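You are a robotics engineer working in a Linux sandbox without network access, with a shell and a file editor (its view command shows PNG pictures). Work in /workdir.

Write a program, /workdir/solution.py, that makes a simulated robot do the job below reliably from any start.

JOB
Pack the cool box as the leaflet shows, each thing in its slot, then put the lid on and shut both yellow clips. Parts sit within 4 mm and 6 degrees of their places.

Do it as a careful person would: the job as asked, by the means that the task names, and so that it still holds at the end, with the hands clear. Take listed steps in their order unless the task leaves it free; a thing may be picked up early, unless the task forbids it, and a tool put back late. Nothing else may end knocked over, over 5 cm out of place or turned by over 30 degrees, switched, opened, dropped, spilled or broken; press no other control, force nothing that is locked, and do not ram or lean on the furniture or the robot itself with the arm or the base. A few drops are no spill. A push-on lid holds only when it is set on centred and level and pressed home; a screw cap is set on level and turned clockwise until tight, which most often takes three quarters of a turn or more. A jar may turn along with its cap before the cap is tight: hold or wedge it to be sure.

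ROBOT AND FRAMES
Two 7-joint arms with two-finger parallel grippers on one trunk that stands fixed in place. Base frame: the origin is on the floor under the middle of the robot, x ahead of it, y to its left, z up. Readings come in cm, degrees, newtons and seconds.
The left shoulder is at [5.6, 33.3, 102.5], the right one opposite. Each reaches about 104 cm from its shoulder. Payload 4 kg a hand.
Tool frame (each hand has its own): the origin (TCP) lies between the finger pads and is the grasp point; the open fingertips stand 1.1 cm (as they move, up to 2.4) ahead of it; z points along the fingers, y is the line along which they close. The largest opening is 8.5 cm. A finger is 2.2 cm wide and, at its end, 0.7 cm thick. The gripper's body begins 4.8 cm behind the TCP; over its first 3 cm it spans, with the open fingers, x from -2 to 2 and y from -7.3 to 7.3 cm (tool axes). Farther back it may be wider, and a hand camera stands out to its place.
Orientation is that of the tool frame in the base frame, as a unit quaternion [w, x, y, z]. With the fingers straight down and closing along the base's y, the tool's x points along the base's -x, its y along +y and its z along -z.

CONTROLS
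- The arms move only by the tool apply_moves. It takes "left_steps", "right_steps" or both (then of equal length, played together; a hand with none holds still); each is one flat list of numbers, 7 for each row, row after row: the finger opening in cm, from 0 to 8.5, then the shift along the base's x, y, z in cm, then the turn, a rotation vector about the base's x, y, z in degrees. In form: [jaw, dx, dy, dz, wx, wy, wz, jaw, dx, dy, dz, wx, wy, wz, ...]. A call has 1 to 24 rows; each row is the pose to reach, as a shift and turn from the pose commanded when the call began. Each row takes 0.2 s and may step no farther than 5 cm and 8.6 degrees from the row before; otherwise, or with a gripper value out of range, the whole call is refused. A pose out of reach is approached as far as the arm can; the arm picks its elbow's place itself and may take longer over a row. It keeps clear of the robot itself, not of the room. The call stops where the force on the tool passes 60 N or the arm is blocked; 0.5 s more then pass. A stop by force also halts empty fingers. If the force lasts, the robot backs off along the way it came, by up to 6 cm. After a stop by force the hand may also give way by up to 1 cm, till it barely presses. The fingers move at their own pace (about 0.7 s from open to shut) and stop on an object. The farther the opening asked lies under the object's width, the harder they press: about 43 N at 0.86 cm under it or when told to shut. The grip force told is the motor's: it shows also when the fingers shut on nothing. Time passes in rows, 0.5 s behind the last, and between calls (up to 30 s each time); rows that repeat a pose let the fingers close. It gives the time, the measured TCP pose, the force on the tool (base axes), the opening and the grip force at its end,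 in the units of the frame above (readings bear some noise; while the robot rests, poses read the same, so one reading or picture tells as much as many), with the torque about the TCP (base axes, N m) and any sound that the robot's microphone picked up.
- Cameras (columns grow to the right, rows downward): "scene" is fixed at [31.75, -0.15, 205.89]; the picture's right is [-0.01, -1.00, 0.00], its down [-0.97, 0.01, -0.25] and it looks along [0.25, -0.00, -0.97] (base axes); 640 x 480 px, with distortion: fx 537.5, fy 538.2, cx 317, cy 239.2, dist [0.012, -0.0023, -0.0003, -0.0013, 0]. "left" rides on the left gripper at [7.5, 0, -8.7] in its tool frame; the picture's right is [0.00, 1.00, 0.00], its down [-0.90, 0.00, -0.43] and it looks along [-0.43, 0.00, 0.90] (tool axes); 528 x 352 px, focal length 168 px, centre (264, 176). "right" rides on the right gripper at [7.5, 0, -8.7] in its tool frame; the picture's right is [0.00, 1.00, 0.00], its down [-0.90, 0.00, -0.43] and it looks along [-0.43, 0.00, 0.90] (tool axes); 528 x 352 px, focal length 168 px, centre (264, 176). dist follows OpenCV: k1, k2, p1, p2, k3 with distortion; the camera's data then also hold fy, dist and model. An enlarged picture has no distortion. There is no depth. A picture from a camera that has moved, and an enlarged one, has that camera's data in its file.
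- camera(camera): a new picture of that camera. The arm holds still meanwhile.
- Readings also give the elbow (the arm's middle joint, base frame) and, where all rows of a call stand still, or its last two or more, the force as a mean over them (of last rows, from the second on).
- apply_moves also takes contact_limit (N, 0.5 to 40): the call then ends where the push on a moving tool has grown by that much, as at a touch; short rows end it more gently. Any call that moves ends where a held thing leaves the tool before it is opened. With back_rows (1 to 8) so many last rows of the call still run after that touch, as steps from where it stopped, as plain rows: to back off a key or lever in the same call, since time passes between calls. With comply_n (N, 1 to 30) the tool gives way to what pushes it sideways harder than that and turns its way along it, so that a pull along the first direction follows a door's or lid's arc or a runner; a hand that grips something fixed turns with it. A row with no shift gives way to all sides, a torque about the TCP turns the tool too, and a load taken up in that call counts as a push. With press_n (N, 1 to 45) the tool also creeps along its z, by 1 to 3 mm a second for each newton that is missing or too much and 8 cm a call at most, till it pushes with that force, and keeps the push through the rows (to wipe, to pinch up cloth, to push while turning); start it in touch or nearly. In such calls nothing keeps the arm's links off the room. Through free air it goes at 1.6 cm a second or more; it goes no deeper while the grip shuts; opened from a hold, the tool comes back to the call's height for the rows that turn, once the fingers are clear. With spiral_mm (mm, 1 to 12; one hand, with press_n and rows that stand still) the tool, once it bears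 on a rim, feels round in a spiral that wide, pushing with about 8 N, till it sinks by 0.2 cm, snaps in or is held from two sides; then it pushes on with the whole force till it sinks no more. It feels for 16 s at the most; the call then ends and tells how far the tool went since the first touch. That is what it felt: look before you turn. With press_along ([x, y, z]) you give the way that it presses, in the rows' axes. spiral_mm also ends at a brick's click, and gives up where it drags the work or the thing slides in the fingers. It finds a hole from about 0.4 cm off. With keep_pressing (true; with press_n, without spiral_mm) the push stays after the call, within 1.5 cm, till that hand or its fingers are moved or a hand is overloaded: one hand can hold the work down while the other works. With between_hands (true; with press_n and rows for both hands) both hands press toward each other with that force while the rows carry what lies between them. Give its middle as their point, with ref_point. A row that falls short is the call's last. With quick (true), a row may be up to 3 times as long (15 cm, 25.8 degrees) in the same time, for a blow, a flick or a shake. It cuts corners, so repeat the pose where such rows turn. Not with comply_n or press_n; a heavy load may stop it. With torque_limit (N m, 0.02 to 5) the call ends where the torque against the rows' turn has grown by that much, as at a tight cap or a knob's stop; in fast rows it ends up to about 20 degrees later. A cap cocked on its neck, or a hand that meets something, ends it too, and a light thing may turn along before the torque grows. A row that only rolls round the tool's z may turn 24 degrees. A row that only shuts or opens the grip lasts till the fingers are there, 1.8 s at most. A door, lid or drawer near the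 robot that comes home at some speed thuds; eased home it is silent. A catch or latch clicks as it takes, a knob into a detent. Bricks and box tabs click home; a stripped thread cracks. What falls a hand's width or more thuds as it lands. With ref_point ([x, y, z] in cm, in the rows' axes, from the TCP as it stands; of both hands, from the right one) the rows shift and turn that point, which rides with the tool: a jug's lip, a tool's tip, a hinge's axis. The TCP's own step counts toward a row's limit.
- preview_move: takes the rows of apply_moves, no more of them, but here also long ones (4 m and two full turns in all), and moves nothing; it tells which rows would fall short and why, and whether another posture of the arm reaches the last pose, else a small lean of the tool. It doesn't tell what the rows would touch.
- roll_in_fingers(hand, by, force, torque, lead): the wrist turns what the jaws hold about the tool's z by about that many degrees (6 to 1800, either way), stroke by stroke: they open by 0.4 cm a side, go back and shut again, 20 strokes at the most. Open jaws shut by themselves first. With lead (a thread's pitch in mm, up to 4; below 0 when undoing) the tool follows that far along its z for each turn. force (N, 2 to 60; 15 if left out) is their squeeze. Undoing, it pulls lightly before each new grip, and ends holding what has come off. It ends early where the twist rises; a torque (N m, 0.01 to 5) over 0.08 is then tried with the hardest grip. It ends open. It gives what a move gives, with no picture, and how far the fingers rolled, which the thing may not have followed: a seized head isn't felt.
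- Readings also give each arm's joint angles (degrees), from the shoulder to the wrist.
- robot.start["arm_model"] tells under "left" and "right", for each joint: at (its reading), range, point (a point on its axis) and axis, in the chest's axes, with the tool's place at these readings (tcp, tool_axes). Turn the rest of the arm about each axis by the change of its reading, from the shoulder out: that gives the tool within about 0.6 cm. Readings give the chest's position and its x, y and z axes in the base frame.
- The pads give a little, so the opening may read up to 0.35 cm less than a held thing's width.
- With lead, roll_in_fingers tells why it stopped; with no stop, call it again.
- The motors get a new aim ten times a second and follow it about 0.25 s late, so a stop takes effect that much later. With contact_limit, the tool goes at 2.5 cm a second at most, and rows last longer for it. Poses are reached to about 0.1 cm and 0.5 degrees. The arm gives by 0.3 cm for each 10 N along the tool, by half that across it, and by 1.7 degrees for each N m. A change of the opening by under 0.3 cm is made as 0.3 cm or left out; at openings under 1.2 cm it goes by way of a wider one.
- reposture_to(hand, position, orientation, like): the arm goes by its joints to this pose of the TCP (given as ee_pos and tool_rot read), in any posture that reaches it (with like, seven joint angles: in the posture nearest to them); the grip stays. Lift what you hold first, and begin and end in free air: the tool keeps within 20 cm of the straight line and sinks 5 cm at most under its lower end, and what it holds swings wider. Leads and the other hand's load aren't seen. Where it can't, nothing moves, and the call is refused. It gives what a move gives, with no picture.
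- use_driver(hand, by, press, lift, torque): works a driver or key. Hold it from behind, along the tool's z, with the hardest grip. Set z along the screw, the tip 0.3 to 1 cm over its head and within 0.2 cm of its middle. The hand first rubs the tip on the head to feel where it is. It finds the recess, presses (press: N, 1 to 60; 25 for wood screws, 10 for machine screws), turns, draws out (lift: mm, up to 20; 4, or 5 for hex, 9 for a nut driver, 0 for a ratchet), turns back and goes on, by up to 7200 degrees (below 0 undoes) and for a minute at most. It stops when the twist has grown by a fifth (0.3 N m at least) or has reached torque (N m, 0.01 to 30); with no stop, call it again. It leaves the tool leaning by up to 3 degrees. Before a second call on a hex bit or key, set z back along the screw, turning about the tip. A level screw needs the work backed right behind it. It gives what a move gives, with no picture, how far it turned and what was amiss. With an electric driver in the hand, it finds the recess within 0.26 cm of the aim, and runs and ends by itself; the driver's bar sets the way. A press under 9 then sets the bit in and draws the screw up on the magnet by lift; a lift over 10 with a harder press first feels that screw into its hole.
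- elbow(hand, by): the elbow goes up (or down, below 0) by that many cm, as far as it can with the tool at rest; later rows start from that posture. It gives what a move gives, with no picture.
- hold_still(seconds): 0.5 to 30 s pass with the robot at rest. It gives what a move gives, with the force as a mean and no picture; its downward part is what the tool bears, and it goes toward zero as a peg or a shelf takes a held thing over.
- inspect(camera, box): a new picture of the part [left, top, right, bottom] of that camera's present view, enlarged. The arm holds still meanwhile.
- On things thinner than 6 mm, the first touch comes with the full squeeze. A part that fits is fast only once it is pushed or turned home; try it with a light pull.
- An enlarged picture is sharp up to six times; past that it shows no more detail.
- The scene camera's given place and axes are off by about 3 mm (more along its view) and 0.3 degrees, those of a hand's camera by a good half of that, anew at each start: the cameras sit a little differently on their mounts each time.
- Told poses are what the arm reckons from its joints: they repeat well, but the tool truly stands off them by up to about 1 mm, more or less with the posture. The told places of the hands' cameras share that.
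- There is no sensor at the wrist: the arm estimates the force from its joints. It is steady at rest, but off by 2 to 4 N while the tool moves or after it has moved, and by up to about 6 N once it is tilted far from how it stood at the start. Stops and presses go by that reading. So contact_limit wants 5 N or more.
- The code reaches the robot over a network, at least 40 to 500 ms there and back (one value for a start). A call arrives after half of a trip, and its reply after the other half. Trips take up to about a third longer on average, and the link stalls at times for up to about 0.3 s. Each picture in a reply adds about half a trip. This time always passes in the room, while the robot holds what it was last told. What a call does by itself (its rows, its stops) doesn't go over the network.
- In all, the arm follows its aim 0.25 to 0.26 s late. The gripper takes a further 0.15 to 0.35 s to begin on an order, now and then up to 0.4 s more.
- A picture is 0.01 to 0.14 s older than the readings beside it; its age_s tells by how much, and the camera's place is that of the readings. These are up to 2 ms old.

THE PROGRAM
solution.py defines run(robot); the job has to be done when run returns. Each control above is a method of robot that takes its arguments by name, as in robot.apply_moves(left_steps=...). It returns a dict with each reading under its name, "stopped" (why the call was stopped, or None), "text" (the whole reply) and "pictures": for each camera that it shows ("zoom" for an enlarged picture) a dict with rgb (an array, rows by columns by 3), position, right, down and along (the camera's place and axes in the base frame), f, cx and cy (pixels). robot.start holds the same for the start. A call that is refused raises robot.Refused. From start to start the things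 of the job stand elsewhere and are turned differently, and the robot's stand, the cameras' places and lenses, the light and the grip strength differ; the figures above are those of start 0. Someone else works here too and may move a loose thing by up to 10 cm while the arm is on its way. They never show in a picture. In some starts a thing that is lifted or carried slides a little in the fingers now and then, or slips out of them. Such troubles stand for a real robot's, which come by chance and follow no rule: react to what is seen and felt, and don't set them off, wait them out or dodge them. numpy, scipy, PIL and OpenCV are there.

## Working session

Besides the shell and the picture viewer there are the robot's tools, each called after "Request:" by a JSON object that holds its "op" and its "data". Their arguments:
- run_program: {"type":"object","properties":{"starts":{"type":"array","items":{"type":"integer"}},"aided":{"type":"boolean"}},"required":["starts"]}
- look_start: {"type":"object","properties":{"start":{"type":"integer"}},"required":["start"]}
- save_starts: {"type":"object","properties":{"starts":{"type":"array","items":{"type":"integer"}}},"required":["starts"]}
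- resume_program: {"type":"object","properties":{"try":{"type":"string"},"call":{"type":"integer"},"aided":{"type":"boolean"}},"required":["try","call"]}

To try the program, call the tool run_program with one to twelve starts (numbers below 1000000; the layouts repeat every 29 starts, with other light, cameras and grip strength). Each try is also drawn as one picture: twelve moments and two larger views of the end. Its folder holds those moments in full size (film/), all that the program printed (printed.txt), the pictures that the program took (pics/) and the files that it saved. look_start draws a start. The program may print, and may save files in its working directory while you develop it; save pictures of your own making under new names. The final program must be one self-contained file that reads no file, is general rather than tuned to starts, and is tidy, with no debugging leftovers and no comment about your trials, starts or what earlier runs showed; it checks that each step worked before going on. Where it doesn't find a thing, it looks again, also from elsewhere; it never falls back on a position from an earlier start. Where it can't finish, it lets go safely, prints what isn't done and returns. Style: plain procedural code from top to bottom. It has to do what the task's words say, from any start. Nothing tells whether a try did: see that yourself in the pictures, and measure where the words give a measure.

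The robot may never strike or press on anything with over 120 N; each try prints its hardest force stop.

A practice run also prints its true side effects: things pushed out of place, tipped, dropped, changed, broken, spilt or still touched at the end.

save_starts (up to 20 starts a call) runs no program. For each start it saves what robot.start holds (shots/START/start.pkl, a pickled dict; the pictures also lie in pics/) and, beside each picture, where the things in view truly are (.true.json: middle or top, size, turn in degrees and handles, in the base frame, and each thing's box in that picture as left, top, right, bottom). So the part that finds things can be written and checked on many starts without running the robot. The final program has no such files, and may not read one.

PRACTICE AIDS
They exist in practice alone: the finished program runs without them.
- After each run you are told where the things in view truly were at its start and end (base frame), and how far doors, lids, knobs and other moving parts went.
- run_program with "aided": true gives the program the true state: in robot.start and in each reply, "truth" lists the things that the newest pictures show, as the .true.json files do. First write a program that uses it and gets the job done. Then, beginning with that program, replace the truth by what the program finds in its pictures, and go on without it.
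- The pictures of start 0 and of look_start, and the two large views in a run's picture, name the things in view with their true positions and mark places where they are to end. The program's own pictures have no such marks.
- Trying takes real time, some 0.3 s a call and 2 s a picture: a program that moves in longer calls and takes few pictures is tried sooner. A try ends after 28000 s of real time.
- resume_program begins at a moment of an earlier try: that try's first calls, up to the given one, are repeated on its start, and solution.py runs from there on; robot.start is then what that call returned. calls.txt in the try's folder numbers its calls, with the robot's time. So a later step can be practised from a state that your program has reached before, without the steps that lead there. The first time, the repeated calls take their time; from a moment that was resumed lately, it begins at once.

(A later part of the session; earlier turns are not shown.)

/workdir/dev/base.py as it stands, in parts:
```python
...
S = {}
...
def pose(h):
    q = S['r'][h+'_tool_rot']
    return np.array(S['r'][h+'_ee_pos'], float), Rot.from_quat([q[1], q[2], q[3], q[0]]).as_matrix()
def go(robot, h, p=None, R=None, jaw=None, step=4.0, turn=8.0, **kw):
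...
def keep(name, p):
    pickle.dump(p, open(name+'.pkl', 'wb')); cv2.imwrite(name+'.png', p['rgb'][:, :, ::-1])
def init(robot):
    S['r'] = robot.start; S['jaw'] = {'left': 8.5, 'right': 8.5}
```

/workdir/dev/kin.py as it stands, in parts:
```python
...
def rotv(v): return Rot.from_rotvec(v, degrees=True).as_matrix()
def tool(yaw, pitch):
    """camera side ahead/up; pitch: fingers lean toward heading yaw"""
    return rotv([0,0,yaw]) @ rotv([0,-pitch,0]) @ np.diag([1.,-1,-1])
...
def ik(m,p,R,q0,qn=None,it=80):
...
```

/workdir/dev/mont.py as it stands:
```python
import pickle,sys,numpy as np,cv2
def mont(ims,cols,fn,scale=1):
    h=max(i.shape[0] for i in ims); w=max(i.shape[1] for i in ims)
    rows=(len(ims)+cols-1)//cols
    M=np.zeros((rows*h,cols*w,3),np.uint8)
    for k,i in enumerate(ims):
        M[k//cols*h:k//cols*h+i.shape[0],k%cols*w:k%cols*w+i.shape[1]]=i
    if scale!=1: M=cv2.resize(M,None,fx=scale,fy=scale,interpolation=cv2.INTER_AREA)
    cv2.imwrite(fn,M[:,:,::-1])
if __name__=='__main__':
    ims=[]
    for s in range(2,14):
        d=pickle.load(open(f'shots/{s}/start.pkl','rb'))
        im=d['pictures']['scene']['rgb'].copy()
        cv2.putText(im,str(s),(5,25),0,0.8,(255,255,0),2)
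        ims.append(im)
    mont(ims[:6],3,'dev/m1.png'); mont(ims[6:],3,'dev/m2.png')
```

```bash
cd /workdir; sed -n '1,/^if __name__/p' dev/kin.py | head -n -1 > dev/kin_core.py; cat >> dev/base.py <<'E'
def quat(R):
    q=Rot.from_matrix(R).as_quat(); return [float(q[3]),float(q[0]),float(q[1]),float(q[2])]
def jump(robot,h,p,R):
    m=robot.start['arm_model'][h]; qn=np.array([0,45,0,70,0,50,0.])
    q,e=ik(m,np.array(p,float),R,qn,qn)
    print('jump',h,p,q.round(),round(e,2))
    r=robot.reposture_to(hand=h,position=[float(x) for x in p],orientation=quat(R),like=[float(x) for x in q]); S['r']=r
    say(h)
    return r
def say(h):
    r=S['r']; print('  ',r['clock'],r[h+'_ee_pos'],r[h+'_joint angles'],r[h+'_wrist_force'],r[h+'_gripper_width'],r['stopped'],[l for l in r['text'].split('\n') if 'reach' in l or 'sound' in l or 'hear' in l])
def shot(robot,h,name,box=None):
    if box is None: keep(name,robot.camera(camera=h)['pictures'][h])
    else: keep(name,robot.inspect(camera=h,box=box)['pictures']['zoom'])
def pix(h,P):
    p,R=pose(h); c=R.T@(np.array(P)-p)-[7.5,0,-8.7]
    x,y,z=c[1],c@[-.903,0,-.429],c@[-.429,0,.903]
    return 264+168.2*x/z,176+168.2*y/z
def zoomat(robot,h,name,P,w):
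    u,v=pix(h,P); hh=w*2/3
    u=np.clip(u,w/2,528-w/2); v=np.clip(v,hh/2,352-hh/2)
    shot(robot,h,name,[int(u-w/2),int(v-hh/2),int(u+w/2),int(v+hh/2)])
E
cat dev/kin_core.py dev/base.py > solution.py; cat >> solution.py <<'E'
def run(robot):
    init(robot)
    r=go(robot,'right',[40,-45,112]); print(list(r.keys()), r.get('pictures',{}).keys())
    jump(robot,'left',[55,25,108],tool(0,25))
    B=lambda u,v,z: np.array([70.1,-5.1,0])+rotv([0,0,-10])@[u,v,z]
    for i,(p,yaw,pi,P,w) in enumerate([(B(0,0,102),-10,35,B(0,0,84),300),(B(6,8,96),-10,35,B(7,8,80),170),(B(6,-8,96),-25,42,B(7,-8,80),170),(B(-4,8,96),-10,30,B(-4,8,80),200),(B(-4,-8,96),-10,35,B(-4,-8,80),200),(B(-12,0,95),-10,45,B(0,0,80),260),(B(0,8,95),-60,45,B(0,-14,86),120),(B(0,20,95),-80,45,B(0,16,86),150)]):
        r=go(robot,'left',p,tool(yaw,pi),jaw=8.5); say('left')
        shot(robot,'left',f'h{i}'); zoomat(robot,'left',f'z{i}',P,w)
    go(robot,'left',[55,25,108],tool(0,25))
    jump(robot,'right',[52,-30,108],tool(0,25))
    for i,(p,yaw,pi,P,w) in enumerate([([50,-41,92],0,45,[62,-41,76],200),([46,-41,82],0,70,[58,-41,76],170),([48,-20,90],0,65,B(0,-17,85),100),([58,-20,91],-10,55,B(0,-17,85),120)]):
        r=go(robot,'right',p,tool(yaw,pi),jaw=8.5); say('right')
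        shot(robot,'right',f'h{i+8}'); zoomat(robot,'right',f'z{i+8}',P,w)
        go(robot,'right',[p[0]-3,p[1],98])
E
```

```text
(no output)
```

Request:
{"op": "run_program", "data": {"starts": [0]}}

```text
start 0: the program ran to its end; ended at 58 s after 44 calls; force stops 0; side effects: none; picture: runs/005_start0/film.png
truly, at the start (base frame, cm): cool box middle [70.1, -5.1, 81.0], turned -100.0 degrees; ice pack middle [83.6, 20.7, 79.5], turned -106.0 degrees; ice pack middle [67.5, 47.8, 79.5], turned -87.0 degrees; ice pack middle [63.7, 29.0, 79.5], turned -5.0 degrees; tortelloni pack middle [75.3, 28.6, 79.5], turned -92.0 degrees; tortelloni pack middle [78.1, 37.2, 79.5], turned -93.0 degrees; basil pesto jar middle [57.1, 19.6, 78.0], turned -84.0 degrees; tomato pesto jar middle [55.5, 29.6, 78.0], turned -109.0 degrees; basil pesto jar middle [54.2, 41.4, 78.0], turned -63.0 degrees; temperature logger middle [60.5, 42.1, 78.4], turned -165.0 degrees; cool box lid middle [70.0, -41.5, 77.2], turned 0.0 degrees; cool box right clip middle [67.0, -23.0, 84.6], turned to 115.0 degrees (shut 0.0, open 115.0)
truly, at the end (base frame, cm): cool box middle [70.1, -5.1, 81.0], turned -100.0 degrees; ice pack middle [83.6, 20.7, 79.5], turned -106.0 degrees; ice pack middle [67.5, 47.8, 79.5], turned -87.0 degrees; ice pack middle [63.7, 29.0, 79.5], turned -5.0 degrees; tortelloni pack middle [75.3, 28.6, 79.5], turned -92.0 degrees; tortelloni pack middle [78.1, 37.2, 79.5], turned -93.0 degrees; basil pesto jar middle [57.1, 19.6, 78.0], turned -84.0 degrees; tomato pesto jar middle [55.5, 29.6, 78.0], turned -109.0 degrees; cool box lid middle [70.0, -41.5, 77.2], turned 0.0 degrees; cool box right clip middle [67.0, -23.0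, 84.6], turned to 115.0 degrees (shut 0.0, open 115.0); cool box left clip middle [73.3, 12.8, 84.6], turned to 115.0 degrees (shut 0.0, open 115.0)
truly, parts that move: cool box right clip turns from 0 (shut) to 115 (open) degrees: 115 at the start, 115 to 115 on the way, 115 at the end; cool box left clip turns from 0 (shut) to 115 (open) degrees: 115 at the start, 115 to 115 on the way, 115 at the end
['stopped', 'text', 'clock', 'left_ee_pos', 'left_tool_rot', 'left_wrist_force', 'left_wrist_torque', 'left_gripper_width', 'left_grip_force', 'left_joint angles', 'left_elbow', 'right_ee_pos', 'right_tool_rot', 'right_wrist_force', 'right_wrist_torque', 'right_gripper_width', 'right_grip_force', 'right_joint angles', 'right_elbow', "right joints allow a turn about the tool's z of", 'chest position', 'chest axes', 'pictures'] dict_keys([])
jump left [55, 25, 108] [  9.   9.  -4.  96.   8.  51. -16.] 0.0
   9.2 [55.02, 24.98, 108.02] [6.2, 9.1, -7.3, 95.6, 8.6, 51.3, -17.1] [0.8, 0.7, -0.2] 8.53 None []
   11.8 [70.14, -5.05, 101.97] [35.8, 41.3, -2.3, 61.1, 23.0, 48.2, -38.2] [1.5, 0.0, -0.8] 8.53 None []
   13.8 [77.32, 1.72, 95.99] [25.2, 47.4, -4.9, 60.7, 20.9, 39.9, -29.5] [1.2, 0.2, -1.2] 8.53 None []
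   15.9 [74.65, -14.03, 96.07] [35.0, 51.9, -6.0, 55.8, 23.8, 33.1, -27.4] [0.4, -0.1, 0.4] 8.53 None []
   18.3 [67.51, 3.46, 96.0] [26.8, 36.5, -5.1, 79.6, 21.2, 36.5, -33.7] [0.3, -0.8, -0.7] 8.53 None []
   20.4 [64.82, -12.23, 95.87] [47.2, 45.2, 3.2, 64.9, 25.6, 44.2, -50.3] [1.6, -0.8, -0.6] 8.53 None []
   22.6 [58.22, -3.08, 95.13] [66.7, 32.9, 30.3, 103.5, 43.6, 12.3, -75.9] [1.4, 0.7, 0.1] 8.53 None []
   26.0 [71.55, 2.85, 95.01] [-19.3, 65.3, -74.6, 76.4, 52.8, 37.9, 12.9] [0.0, -0.5, -0.5] 8.53 None []
   28.9 [73.58, 14.44, 94.94] [-25.0, 77.9, -90.6, 53.4, 44.5, 69.4, 55.6] [0.0, -0.8, -0.4] 8.53 None []
jump right [52, -30, 108] [  2.   4.  -3. 102.   3.  50.  -7.] 0.0
   43.4 [51.97, -30.03, 107.95] [-4.0, 4.1, -9.5, 101.6, 3.7, 49.6, -6.8] [-2.4, -1.6, 0.6] 8.53 None []
   46.2 [50.09, -40.99, 92.07] [-62.2, 25.9, -54.0, 140.5, -18.6, -22.1, 39.3] [-1.4, 0.6, 1.7] 8.53 None []
   49.5 [46.78, -41.02, 95.56] [-83.9, 23.7, -74.5, 144.9, -20.5, -20.7, 43.1] [-4.0, -1.0, 2.2] 8.53 None ['right hand out of reach, approached as far as the arm can: row 1 (row 1: joint 4 at its end (1 is at the shoulder); short by 0.8 cm and 1.0 degrees)']
   51.9 [46.15, -40.82, 96.33] [-88.9, 21.9, -78.7, 145.0, -19.9, -18.3, 41.8] [-3.1, -1.2, 1.2] 8.53 None ['right hand out of reach, approached as far as the arm can: row 1 (row 1: joint 4 at its end (1 is at the shoulder); short by 3.4 cm and 3.0 degrees)']
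   56.5 [58.05, -20.01, 90.99] [-9.9, 53.0, -65.0, 128.2, -60.2, -82.8, 45.7] [-3.0, 0.2, 0.4] 8.53 None []
```

```bash
cd /workdir; cd runs/005_start0; python3 - <<'E'
import cv2,sys,glob
sys.path.insert(0,'/workdir/dev')
from mont import mont
L=lambda n: cv2.imread(f'{n}.png')[:,:,::-1]
print(L('z0').shape)
mont([L(f'z{i}') for i in range(12)],3,'/workdir/dev/m1.png')
mont([L(f'h{i}') for i in range(12)],3,'/workdir/dev/m2.png')
E
```

```text
(352, 528, 3)
```

View /workdir/dev/m1.png

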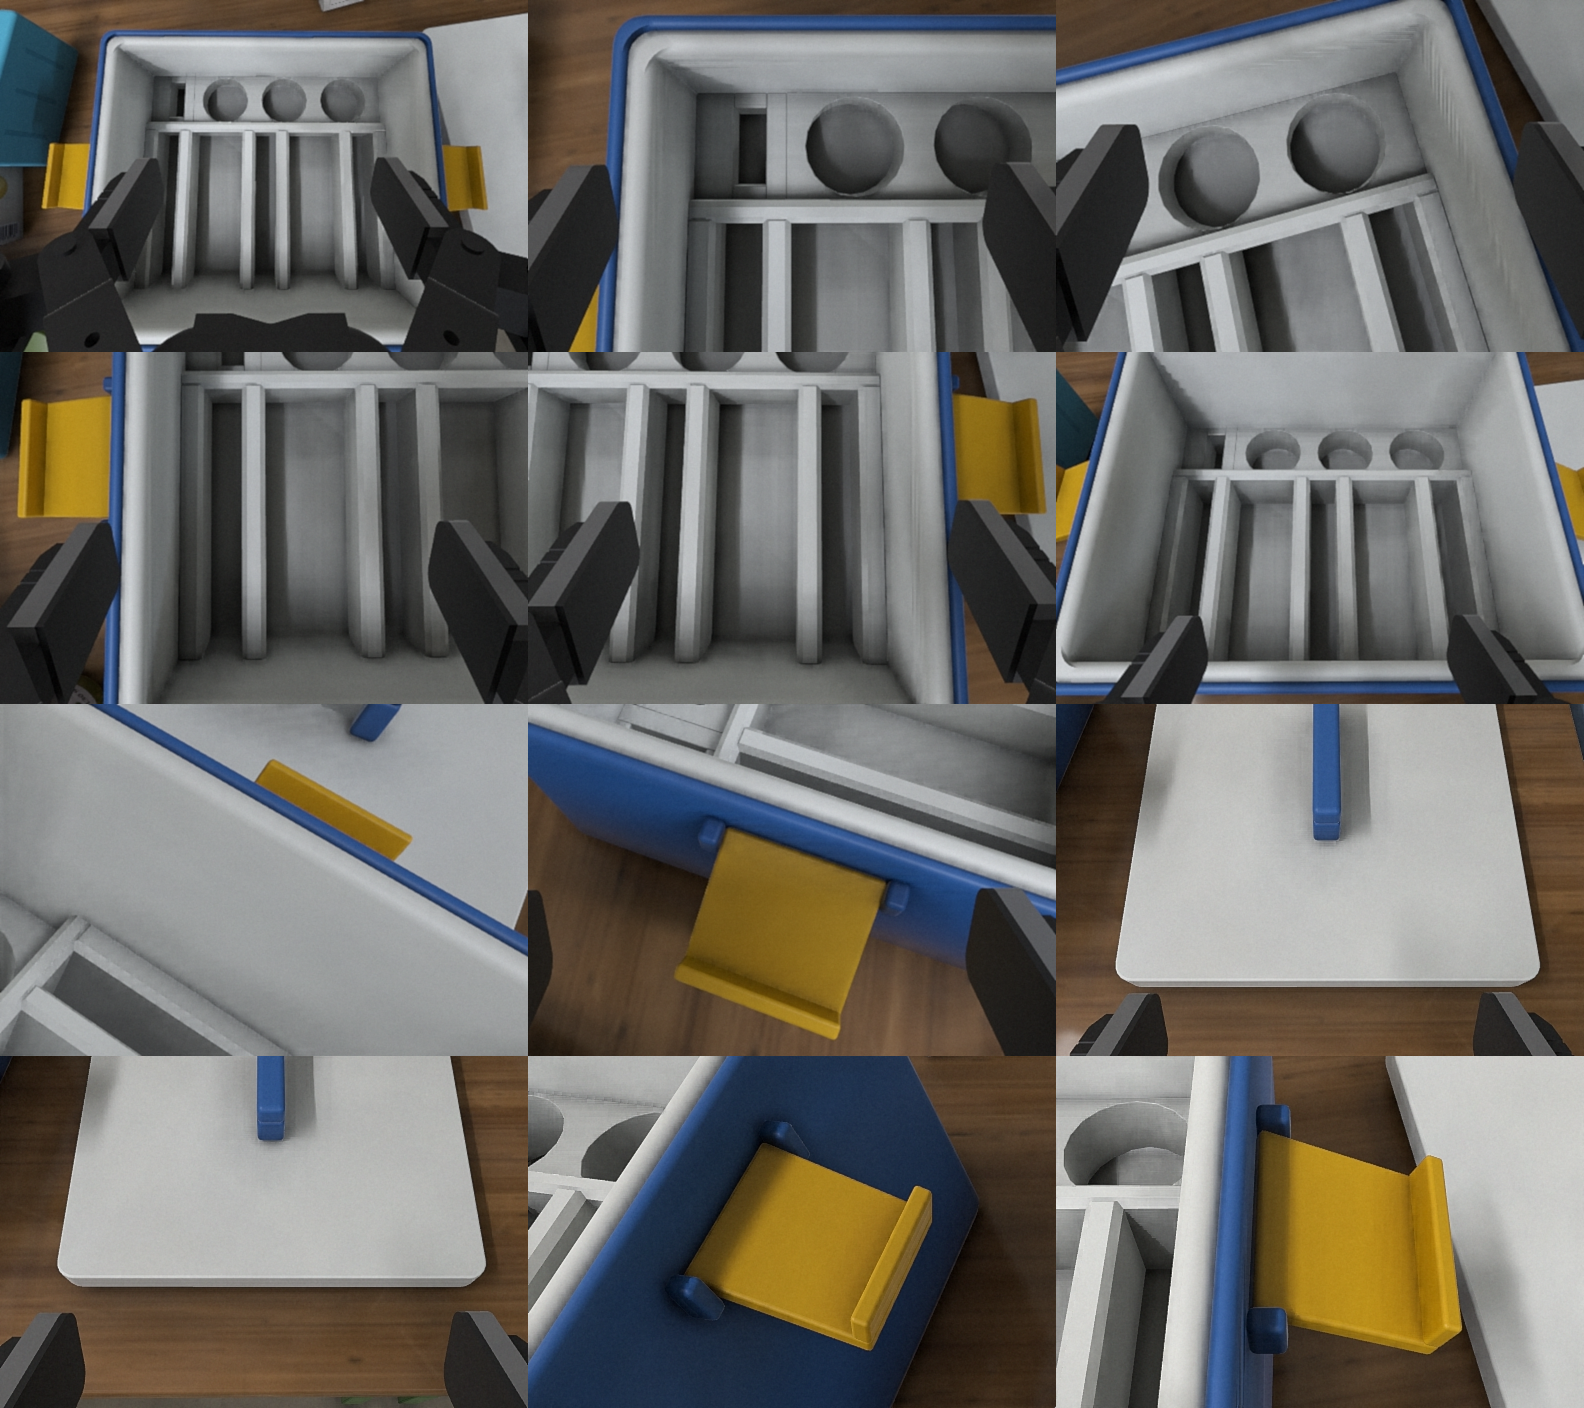

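```bash
cd /workdir; cat > dev/geo.py <<'E'
import numpy as np, cv2, pickle, sys
sys.path.insert(0,'/workdir/dev')
from kin import rotv
from mont import mont
def proj(p,P):
    d=np.asarray(P,float)-p['position']; z=d@p['along']
    x=d@p['right']/z; y=d@p['down']/z
    if 'dist' in p:
        k1,k2,p1,p2,k3=p['dist']; r=x*x+y*y; g=1+k1*r+k2*r*r+k3*r**3
        x,y=x*g+2*p1*x*y+p2*(r+2*x*x), y*g+p1*(r+2*y*y)+2*p2*x*y
    return np.stack([p['cx']+p['f']*x,p['cy']+p.get('fy',p['f'])*y],-1)
def ray(p,uv):
    d=p['along']+p['right']*(uv[0]-p['cx'])/p['f']+p['down']*(uv[1]-p['cy'])/p['f']
    return d/np.linalg.norm(d)
def tri(obs):
    A=np.zeros((3,3)); b=np.zeros(3)
    for p,uv in obs:
        d=ray(p,uv); M=np.eye(3)-np.outer(d,d); A+=M; b+=M@p['position']
    X=np.linalg.solve(A,b)
    return X,[round(float(np.linalg.norm(proj(p,X)-uv)),1) for p,uv in obs]
def rect(p,c,yaw,z,ur,vr,s=30,grid=True):
    u,v=np.meshgrid(np.arange(ur[1],ur[0],-1/s),np.arange(vr[1],vr[0],-1/s),indexing='ij')
    P=np.stack([u,v,np.full_like(u,z)],-1)@rotv([0,0,yaw]).T+[c[0],c[1],0]
    m=proj(p,P).astype(np.float32)
    im=cv2.remap(p['rgb'],m[...,0],m[...,1],cv2.INTER_CUBIC)
    if grid:
        for k in range(int(np.ceil(ur[0])),int(ur[1])+1):
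            y=int(round((ur[1]-k)*s)); cv2.line(im,(0,y),(8,y),(255,0,0),1); cv2.putText(im,str(k),(10,y+4),0,0.35,(255,255,0),1)
        for k in range(int(np.ceil(vr[0])),int(vr[1])+1):
            x=int(round((vr[1]-k)*s)); cv2.line(im,(x,0),(x,8),(255,0,0),1); cv2.putText(im,str(k),(x-6,20),0,0.35,(255,255,0),1)
            for j in range(int(np.ceil(ur[0])),int(ur[1])+1):
                y=int(round((ur[1]-j)*s))
                if y<im.shape[0] and x<im.shape[1]: im[y,x]=(255,0,0)
    return im
def L(run,n): return pickle.load(open(f'/workdir/runs/{run}/{n}.pkl','rb'))
E
python3 - <<'E'
import sys; sys.path.insert(0,'/workdir/dev')
from geo import *
Z=[L('005_start0',f'z{i}') for i in range(12)]
loc=lambda X: (rotv([0,0,9.8])@(X-[70.1,-5.1,0])).round(2)
def T(name,*o):
    X,e=tri([(Z[i],np.array([u-528*(i%3),v-352*(i//3)],float)) for i,u,v in o]); print(name,loc(X),e)
T('hole1',(0,225,101),(1,854,147),(5,1273,454))
T('hole2',(0,284,101),(1,982,147),(2,1209,177),(5,1345,454))
T('hole3',(0,342,101),(2,1335,144),(5,1417,454))
T('div1 ridge far',(0,186,131),(1,777,220),(3,254,385),(5,1224,478))
T('div2 ridge far',(0,248,131),(1,918,221),(2,1136,277),(3,369,385),(4,638,385),(5,1301,477))
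T('div3 ridge far',(0,282,131),(2,1214,254),(3,429,384),(4,697,385),(5,1344,477))
T('div4 ridge far',(0,345,131),(2,1355,215),(4,808,386),(5,1422,477))
T('clipR hook near', (10,866,1345),(11,1442,1343))
T('clipR hook far', (10,917,1188),(11,1432,1157))
ims=[rect(Z[i],(70.1,-5.1),-9.8,80,(-14,14),(-16,16),24) for i in (0,1,3,5)]
mont(ims,2,'/workdir/dev/m1.png')
E
```

```text
hole1 [ 8.46  4.72 78.73] [0.1, 0.4, 0.2]
hole2 [ 8.46 -2.31 78.67] [0.2, 0.8, 0.6, 0.2]
hole3 [ 8.44 -9.3  78.64] [0.4, 0.6, 0.6]
div1 ridge far [ 4.75  8.81 80.22] [0.5, 0.8, 0.7, 0.6]
div2 ridge far [ 4.7   1.75 80.36] [0.9, 0.7, 1.7, 1.3, 1.5, 1.0]
div3 ridge far [ 4.73 -2.04 80.29] [0.8, 1.8, 0.7, 1.0, 0.4]
div4 ridge far [ 4.71 -9.09 80.22] [0.5, 3.2, 0.8, 0.8]
clipR hook near [ -3.06 -20.29  83.86] [3.2, 3.8]
clipR hook far [  2.8  -20.36  84.91] [0.1, 0.0]
```

View /workdir/dev/m1.png

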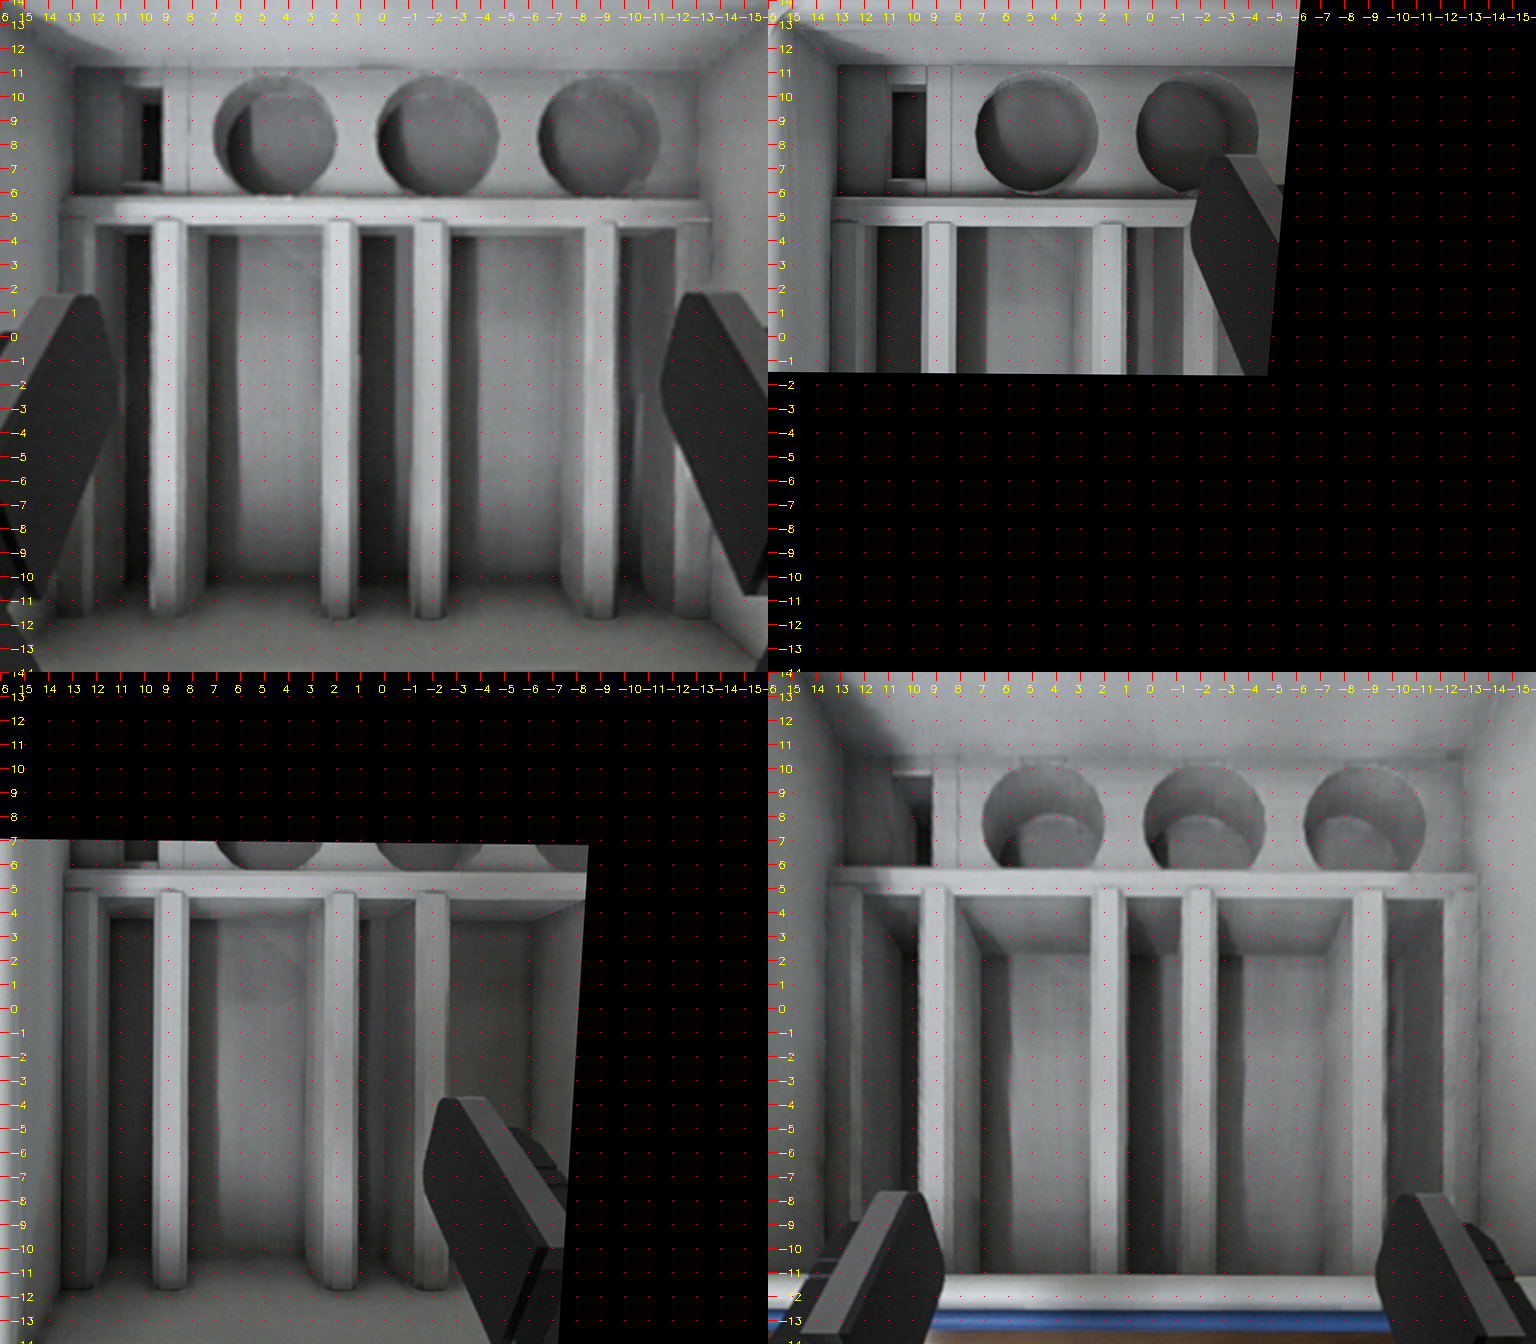

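```bash
cd /workdir; cat dev/kin_core.py dev/base.py > solution.py; cat >> solution.py <<'E'
def sz(robot,name,P,w):
    p=robot.start['pictures']['scene']; d=np.array(P)-p['position']; z=d@p['along']
    u=p['cx']+p['f']*(d@p['right'])/z; v=p['cy']+p['f']*(d@p['down'])/z
    r=robot.inspect(camera='scene',box=[int(u-w/2),int(v-w*3/8),int(u+w/2),int(v+w*3/8)])['pictures']['zoom']
    r['tool']=pose('left'); r['jaw']=S['r']['left_gripper_width']; keep(name,r)
def run(robot):
    init(robot)
    r=go(robot,'right',[40,-45,112])
    jump(robot,'left',[55,25,115],tool(0,25))
    R=tool(-45,90)@rotv([0,0,180])
    jump(robot,'left',[45,0,130],R)
    for j in (8.5,5.2,2.2):
        go(robot,'left',jaw=j); robot.hold_still(seconds=1); S['r']=robot.hold_still(seconds=0.5); say('left')
        p,R=pose('left'); sz(robot,f'g{j}',p-4*R[:,2],140); shot(robot,'left',f'h{j}')
    sz(robot,'gw',p-15*R[:,2],340)
    jump(robot,'left',[45,0,130],tool(-45,90)@rotv([0,0,90]))
    p,R=pose('left'); sz(robot,'s1',p-4*R[:,2],140); sz(robot,'s2',p-15*R[:,2],340)
    jump(robot,'left',[45,0,130],tool(-45,90))
    p,R=pose('left'); sz(robot,'t2',p-15*R[:,2],340)
E
```

```text
(no output)
```

Request:
{"op": "run_program", "data": {"starts": [0], "aided": true}}

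```text
start 0: the program crashed; ended at 33 s after 19 calls; force stops 0; side effects: none; picture: runs/006_start0/film.png
truly, at the start (base frame, cm): cool box middle [70.1, -5.1, 81.0], turned -100.0 degrees; ice pack middle [83.6, 20.7, 79.5], turned -106.0 degrees; ice pack middle [67.5, 47.8, 79.5], turned -87.0 degrees; ice pack middle [63.7, 29.0, 79.5], turned -5.0 degrees; tortelloni pack middle [75.3, 28.6, 79.5], turned -92.0 degrees; tortelloni pack middle [78.1, 37.2, 79.5], turned -93.0 degrees; basil pesto jar middle [57.1, 19.6, 78.0], turned -84.0 degrees; tomato pesto jar middle [55.5, 29.6, 78.0], turned -109.0 degrees; basil pesto jar middle [54.2, 41.4, 78.0], turned -63.0 degrees; temperature logger middle [60.5, 42.1, 78.4], turned -165.0 degrees; cool box lid middle [70.0, -41.5, 77.2], turned 0.0 degrees; cool box right clip middle [67.0, -23.0, 84.6], turned to 115.0 degrees (shut 0.0, open 115.0)
truly, at the end (base frame, cm): cool box middle [70.1, -5.1, 81.0], turned -100.0 degrees; ice pack middle [83.6, 20.7, 79.5], turned -106.0 degrees; ice pack middle [67.5, 47.8, 79.5], turned -87.0 degrees; ice pack middle [63.7, 29.0, 79.5], turned -5.0 degrees; tortelloni pack middle [75.3, 28.6, 79.5], turned -92.0 degrees; tortelloni pack middle [78.1, 37.2, 79.5], turned -93.0 degrees; basil pesto jar middle [57.1, 19.6, 78.0], turned -84.0 degrees; tomato pesto jar middle [55.5, 29.6, 78.0], turned -109.0 degrees; basil pesto jar middle [54.2, 41.4, 78.0], turned -63.0 degrees; temperature logger middle [60.5, 42.1, 78.4], turned -165.0 degrees; cool box lid middle [70.0, -41.5, 77.2], turned 0.0 degrees; cool box right clip middle [67.0, -23.0, 84.6], turned to 115.0 degrees (shut 0.0, open 115.0)
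truly, parts that move: cool box right clip turns from 0 (shut) to 115 (open) degrees: 115 at the start, 115 to 115 on the way, 115 at the end; cool box left clip turns from 0 (shut) to 115 (open) degrees: 115 at the start, 115 to 115 on the way, 115 at the end
jump left [55, 25, 115] [  8.   8.  -5.  85.   7.  64. -15.] 0.0
   9.3 [54.99, 25.0, 115.01] [7.2, 7.4, -5.9, 84.7, 6.8, 63.4, -14.5] [1.5, 1.0, 0.0] 8.53 None []
jump left [45, 0, 130] [  -5.  -12.  -30.  126. -141.   34.  -40.] 0.0
   17.6 [45.01, -0.0, 129.99] [-4.3, -11.8, -29.0, 126.0, -140.6, 34.2, -40.0] [-0.8, -0.4, -0.1] 8.53 None []
   21.5 [45.02, -0.0, 129.98] [-4.3, -11.8, -29.0, 126.0, -140.5, 34.2, -40.0] [-0.9, -0.4, -0.1] 8.53 None []
   26.5 [45.02, -0.01, 129.98] [-4.5, -11.7, -29.3, 126.3, -141.4, 34.7, -39.5] [-0.7, 0.1, -1.0] 5.24 None []
   31.7 [45.02, -0.01, 129.97] [-4.5, -11.7, -29.3, 126.3, -141.4, 34.7, -39.5] [-0.7, 0.0, -1.0] 2.24 None []
Traceback (most recent call last):
  File "solution.py", line 91, in run
    sz(robot,'gw',p-15*R[:,2],340)
    ~~^^^^^^^^^^^^^^^^^^^^^^^^^^^^
  File "solution.py", line 80, in sz
    r=robot.inspect(camera='scene',box=[int(u-w/2),int(v-w*3/8),int(u+w/2),int(v+w*3/8)])['pictures']['zoom']
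      ~~~~~~~~~~~~~^^^^^^^^^^^^^^^^^^^^^^^^^^^^^^^^^^^^^^^^^^^^^^^^^^^^^^^^^^^^^^^^^^^^^^
Refused: 484 is not a number from 0 to 480
```

```bash
cd /workdir; python3 - <<'E'
s=open('solution.py').read()
s=s.replace("    r=robot.inspect(camera='scene',box=[int(u-w/2)","    u=np.clip(u,w/2,640-w/2); v=np.clip(v,w*3/8,480-w*3/8)\n    r=robot.inspect(camera='scene',box=[int(u-w/2)")
s=s.replace("[45,0,130]","[62,0,125]")
open('solution.py','w').write(s)
E
cat > dev/grip.py <<'E'
import sys; sys.path.insert(0,'/workdir/dev')
from geo import *
def rt(p,a,ar,zr,s):
    t,R=p['tool']
    A,Z=np.meshgrid(np.arange(ar[0],ar[1],1/s),np.arange(zr[1],zr[0],-1/s))
    P=t+A[...,None]*R[:,a]+Z[...,None]*R[:,2]
    m=proj(p,P).astype(np.float32); im=cv2.remap(p['rgb'],m[...,0],m[...,1],cv2.INTER_CUBIC)
    im=(255*(im/255)**0.6).astype(np.uint8)
    st=1 if s>25 else 2
    for k in range(ar[0],ar[1],st):
        x=int((k-ar[0])*s); cv2.putText(im,str(k),(x-5,12),0,0.4,(255,255,0),1)
        for j in range(zr[1],zr[0],-st):
            y=int((zr[1]-j)*s); cv2.circle(im,(x,y),1,(255,0,0),-1); cv2.putText(im,str(j),(0,y+4),0,0.4,(255,255,0),1)
    return im
r=sys.argv[1]
mont([rt(L(r,n),a,(-9,9),(-10,4),44) for n,a in [('g8.5',1),('g5.2',1),('g2.2',1),('s1',0)]],2,'dev/m1.png')
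mont([rt(L(r,n),a,(-14,14),(-36,4),20) for n,a in [('gw',1),('s2',0),('t2',1)]],3,'dev/m2.png')
E
```

```text
(no output)
```

Request:
{"op": "run_program", "data": {"starts": [0], "aided": true}}

```text
start 0: the program ran to its end; ended at 49 s after 24 calls; force stops 0; side effects: none; picture: runs/007_start0/film.png
truly, at the start (base frame, cm): cool box middle [70.1, -5.1, 81.0], turned -100.0 degrees; ice pack middle [83.6, 20.7, 79.5], turned -106.0 degrees; ice pack middle [67.5, 47.8, 79.5], turned -87.0 degrees; ice pack middle [63.7, 29.0, 79.5], turned -5.0 degrees; tortelloni pack middle [75.3, 28.6, 79.5], turned -92.0 degrees; tortelloni pack middle [78.1, 37.2, 79.5], turned -93.0 degrees; basil pesto jar middle [57.1, 19.6, 78.0], turned -84.0 degrees; tomato pesto jar middle [55.5, 29.6, 78.0], turned -109.0 degrees; basil pesto jar middle [54.2, 41.4, 78.0], turned -63.0 degrees; temperature logger middle [60.5, 42.1, 78.4], turned -165.0 degrees; cool box lid middle [70.0, -41.5, 77.2], turned 0.0 degrees; cool box right clip middle [67.0, -23.0, 84.6], turned to 115.0 degrees (shut 0.0, open 115.0)
truly, at the end (base frame, cm): cool box middle [70.1, -5.1, 81.0], turned -100.0 degrees; ice pack middle [83.6, 20.7, 79.5], turned -106.0 degrees; ice pack middle [67.5, 47.8, 79.5], turned -87.0 degrees; ice pack middle [63.7, 29.0, 79.5], turned -5.0 degrees; tortelloni pack middle [75.3, 28.6, 79.5], turned -92.0 degrees; tortelloni pack middle [78.1, 37.2, 79.5], turned -93.0 degrees; basil pesto jar middle [57.1, 19.6, 78.0], turned -84.0 degrees; tomato pesto jar middle [55.5, 29.6, 78.0], turned -109.0 degrees; basil pesto jar middle [54.2, 41.4, 78.0], turned -63.0 degrees; temperature logger middle [60.5, 42.1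, 78.4], turned -165.0 degrees; cool box lid middle [70.0, -41.5, 77.2], turned 0.0 degrees; cool box left clip middle [73.3, 12.8, 84.6], turned to 115.0 degrees (shut 0.0, open 115.0); cool box right clip middle [67.0, -23.0, 84.6], turned to 115.0 degrees (shut 0.0, open 115.0)
truly, parts that move: cool box right clip turns from 0 (shut) to 115 (open) degrees: 115 at the start, 115 to 115 on the way, 115 at the end; cool box left clip turns from 0 (shut) to 115 (open) degrees: 115 at the start, 115 to 115 on the way, 115 at the end
jump left [55, 25, 115] [  8.   8.  -5.  85.   7.  64. -15.] 0.0
   9.3 [54.99, 25.0, 115.01] [7.2, 7.4, -5.9, 84.7, 6.8, 63.4, -14.5] [1.5, 1.0, 0.0] 8.53 None []
jump left [62, 0, 125] [  13.   14.   -6.  111. -139.   43.  -31.] 0.0
   17.5 [61.97, 0.01, 125.0] [12.5, 14.3, -6.7, 111.2, -139.4, 42.0, -30.4] [-1.2, 0.0, -0.4] 8.53 None []
   21.4 [61.98, 0.01, 125.02] [12.5, 14.3, -6.7, 111.2, -139.4, 42.0, -30.4] [-1.4, -0.2, -0.3] 8.53 None []
   26.4 [61.98, 0.01, 125.02] [12.5, 14.3, -6.7, 111.2, -139.4, 42.0, -30.4] [-1.4, -0.1, -0.3] 5.24 None []
   31.7 [61.98, 0.01, 125.02] [12.5, 14.3, -6.7, 111.2, -139.4, 42.0, -30.4] [-1.4, -0.2, -0.2] 2.24 None []
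jump left [62, 0, 125] [  8.  15. -12. 111.  40. -42.  61.] 0.0
   42.5 [62.01, -0.0, 125.02] [8.5, 14.7, -11.7, 111.1, 39.8, -41.4, 61.3] [-0.9, 0.2, 0.4] 2.24 None []
jump left [62, 0, 125] [-11.  18. -37. 110.  36. -36. -18.] 0.0
   48.1 [62.03, 0.0, 125.0] [-10.8, 17.9, -36.4, 110.4, 35.5, -36.4, -18.8] [-0.5, 0.9, -0.9] 2.24 None []
```

```bash
cd /workdir; python3 dev/grip.py 007_start0
```

```text
(no output)
```

View /workdir/dev/m1.png

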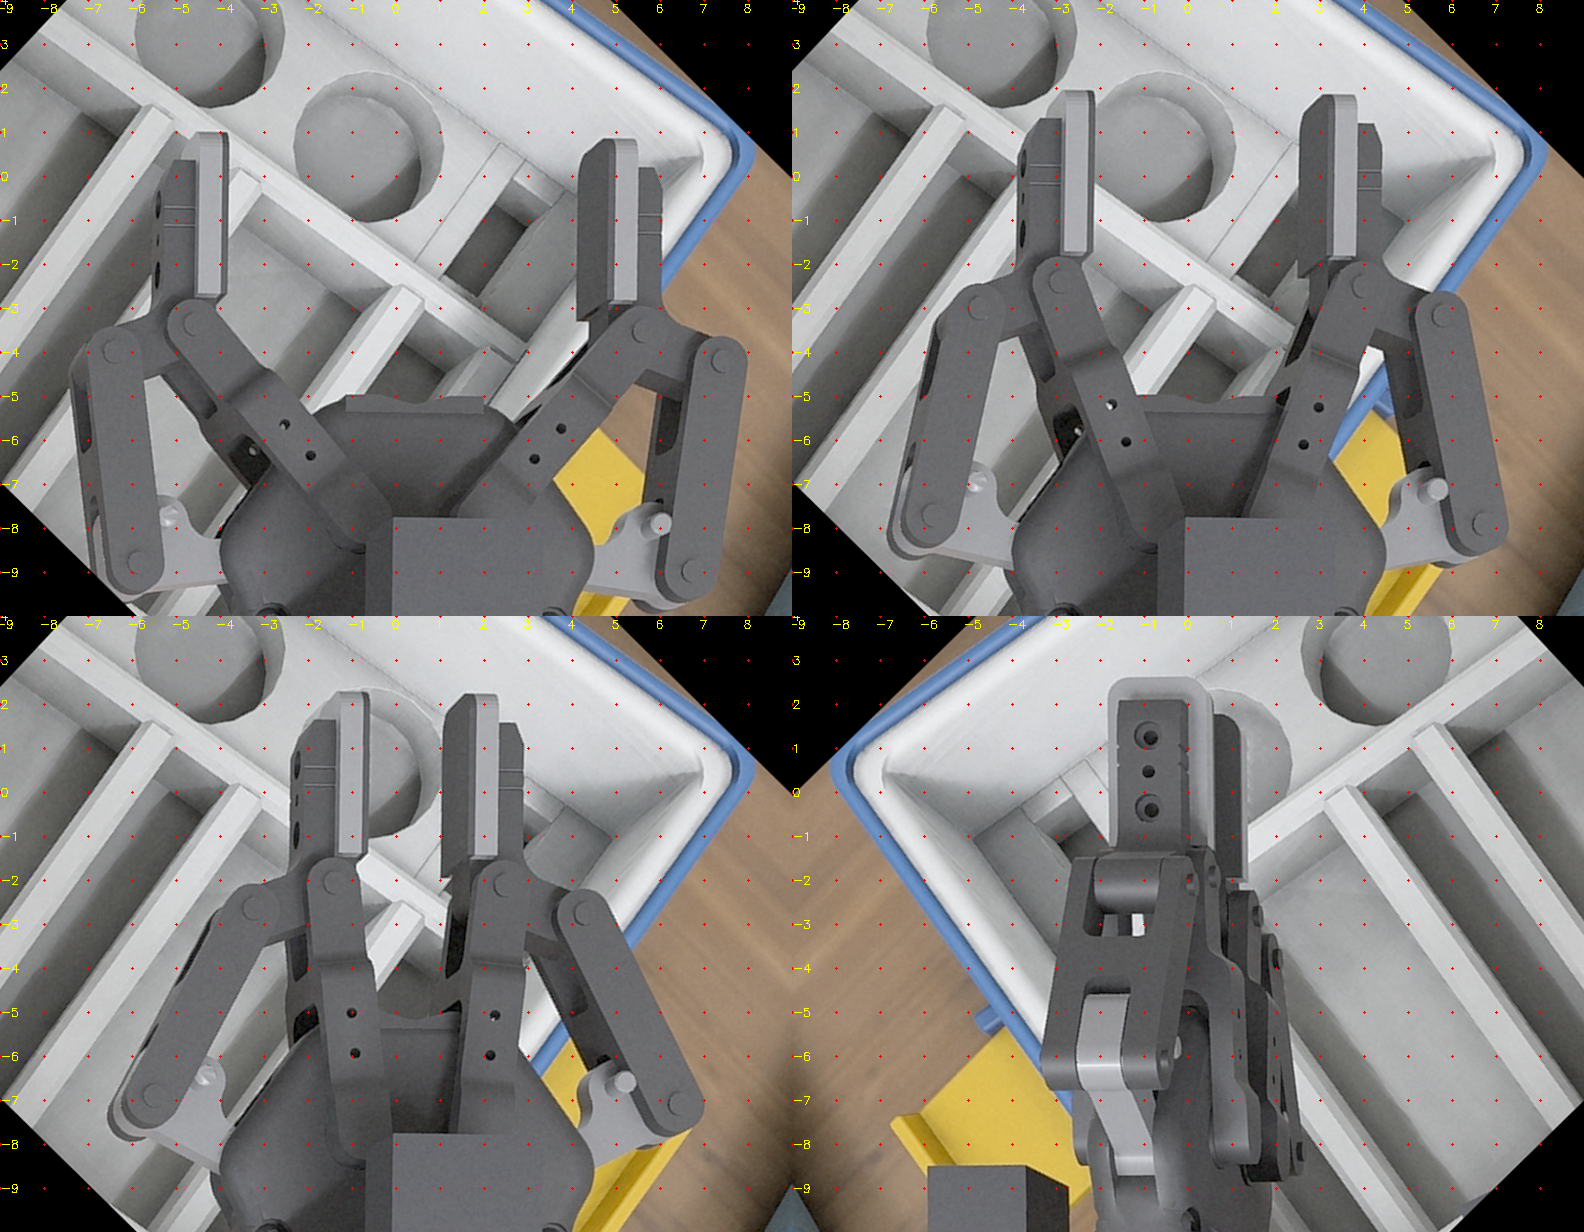

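View /workdir/dev/m2.png

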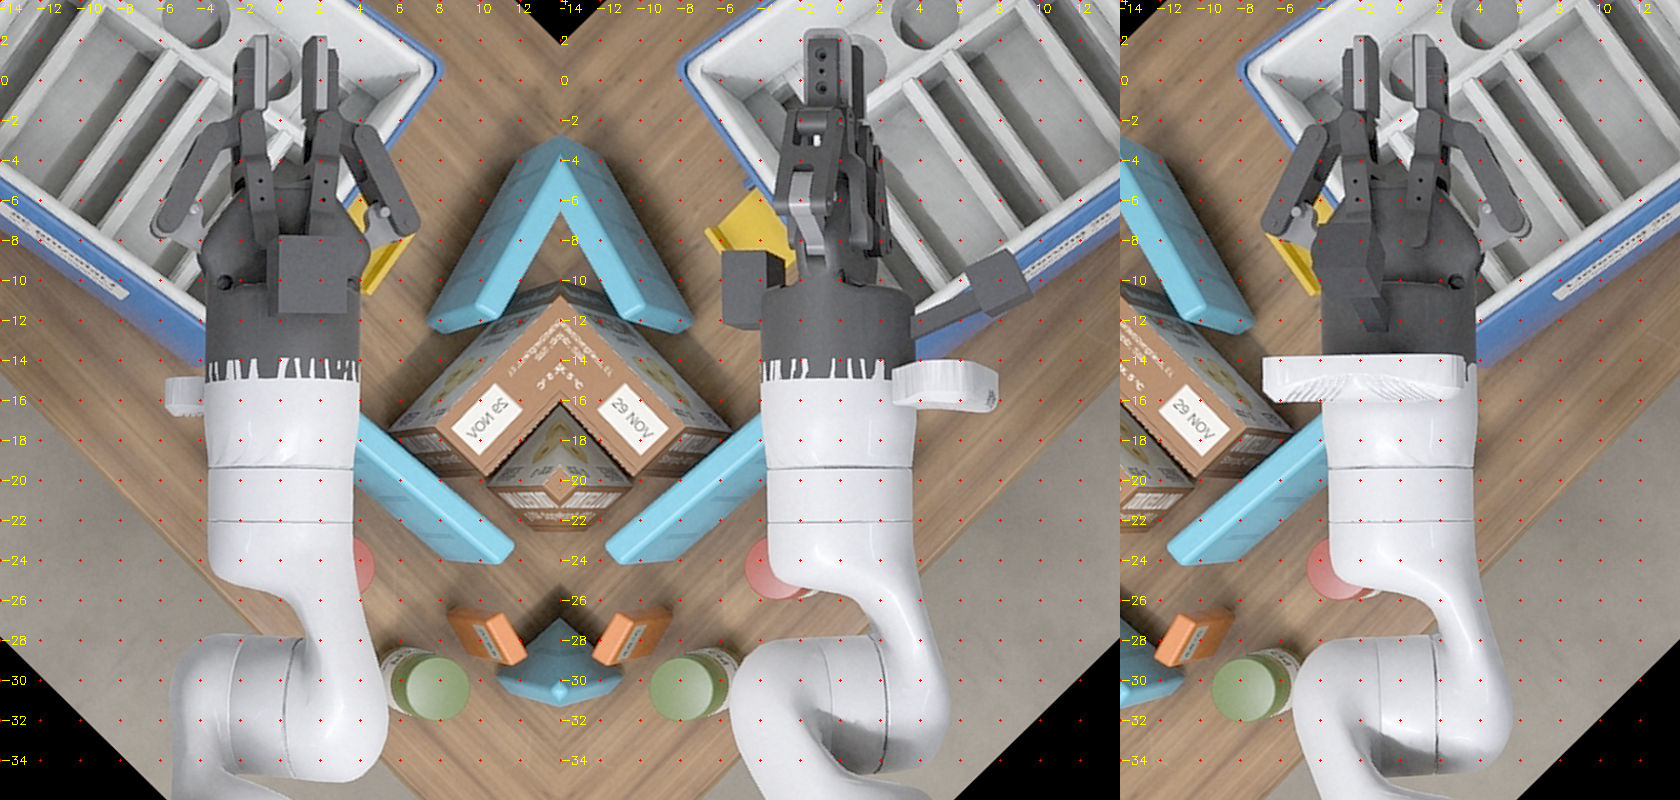

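```bash
cd /workdir; cat dev/kin_core.py dev/base.py > solution.py; cat >> solution.py <<'E'
def run(robot):
    init(robot)
    h='right'
    jump(robot,h,[42,-25,100],tool(90,0))
    go(robot,h,[52,-24,80],jaw=2.2); say(h)
    go(robot,h,[52,-24,74],contact_limit=6,step=0.3); say(h); print(S['r']['text'])
    go(robot,h,[52,-24,80]); 
    go(robot,h,[42,-24,80]); 
    go(robot,h,[42,-24,76.05]); say(h)
    go(robot,h,[50,-24,76.05],contact_limit=6,step=0.35); say(h)
    x0=pose(h)[0][0]
    for g in (0.3,0.75,1.1,1.5,2.0):
        go(robot,h,[x0-g-0.3,-24,77]); go(robot,h,[x0-g,-24,77]); say(h)
        go(robot,h,[x0-g,-24,70],contact_limit=6,step=0.3); print('g',g); say(h)
E
```

```text
(no output)
```

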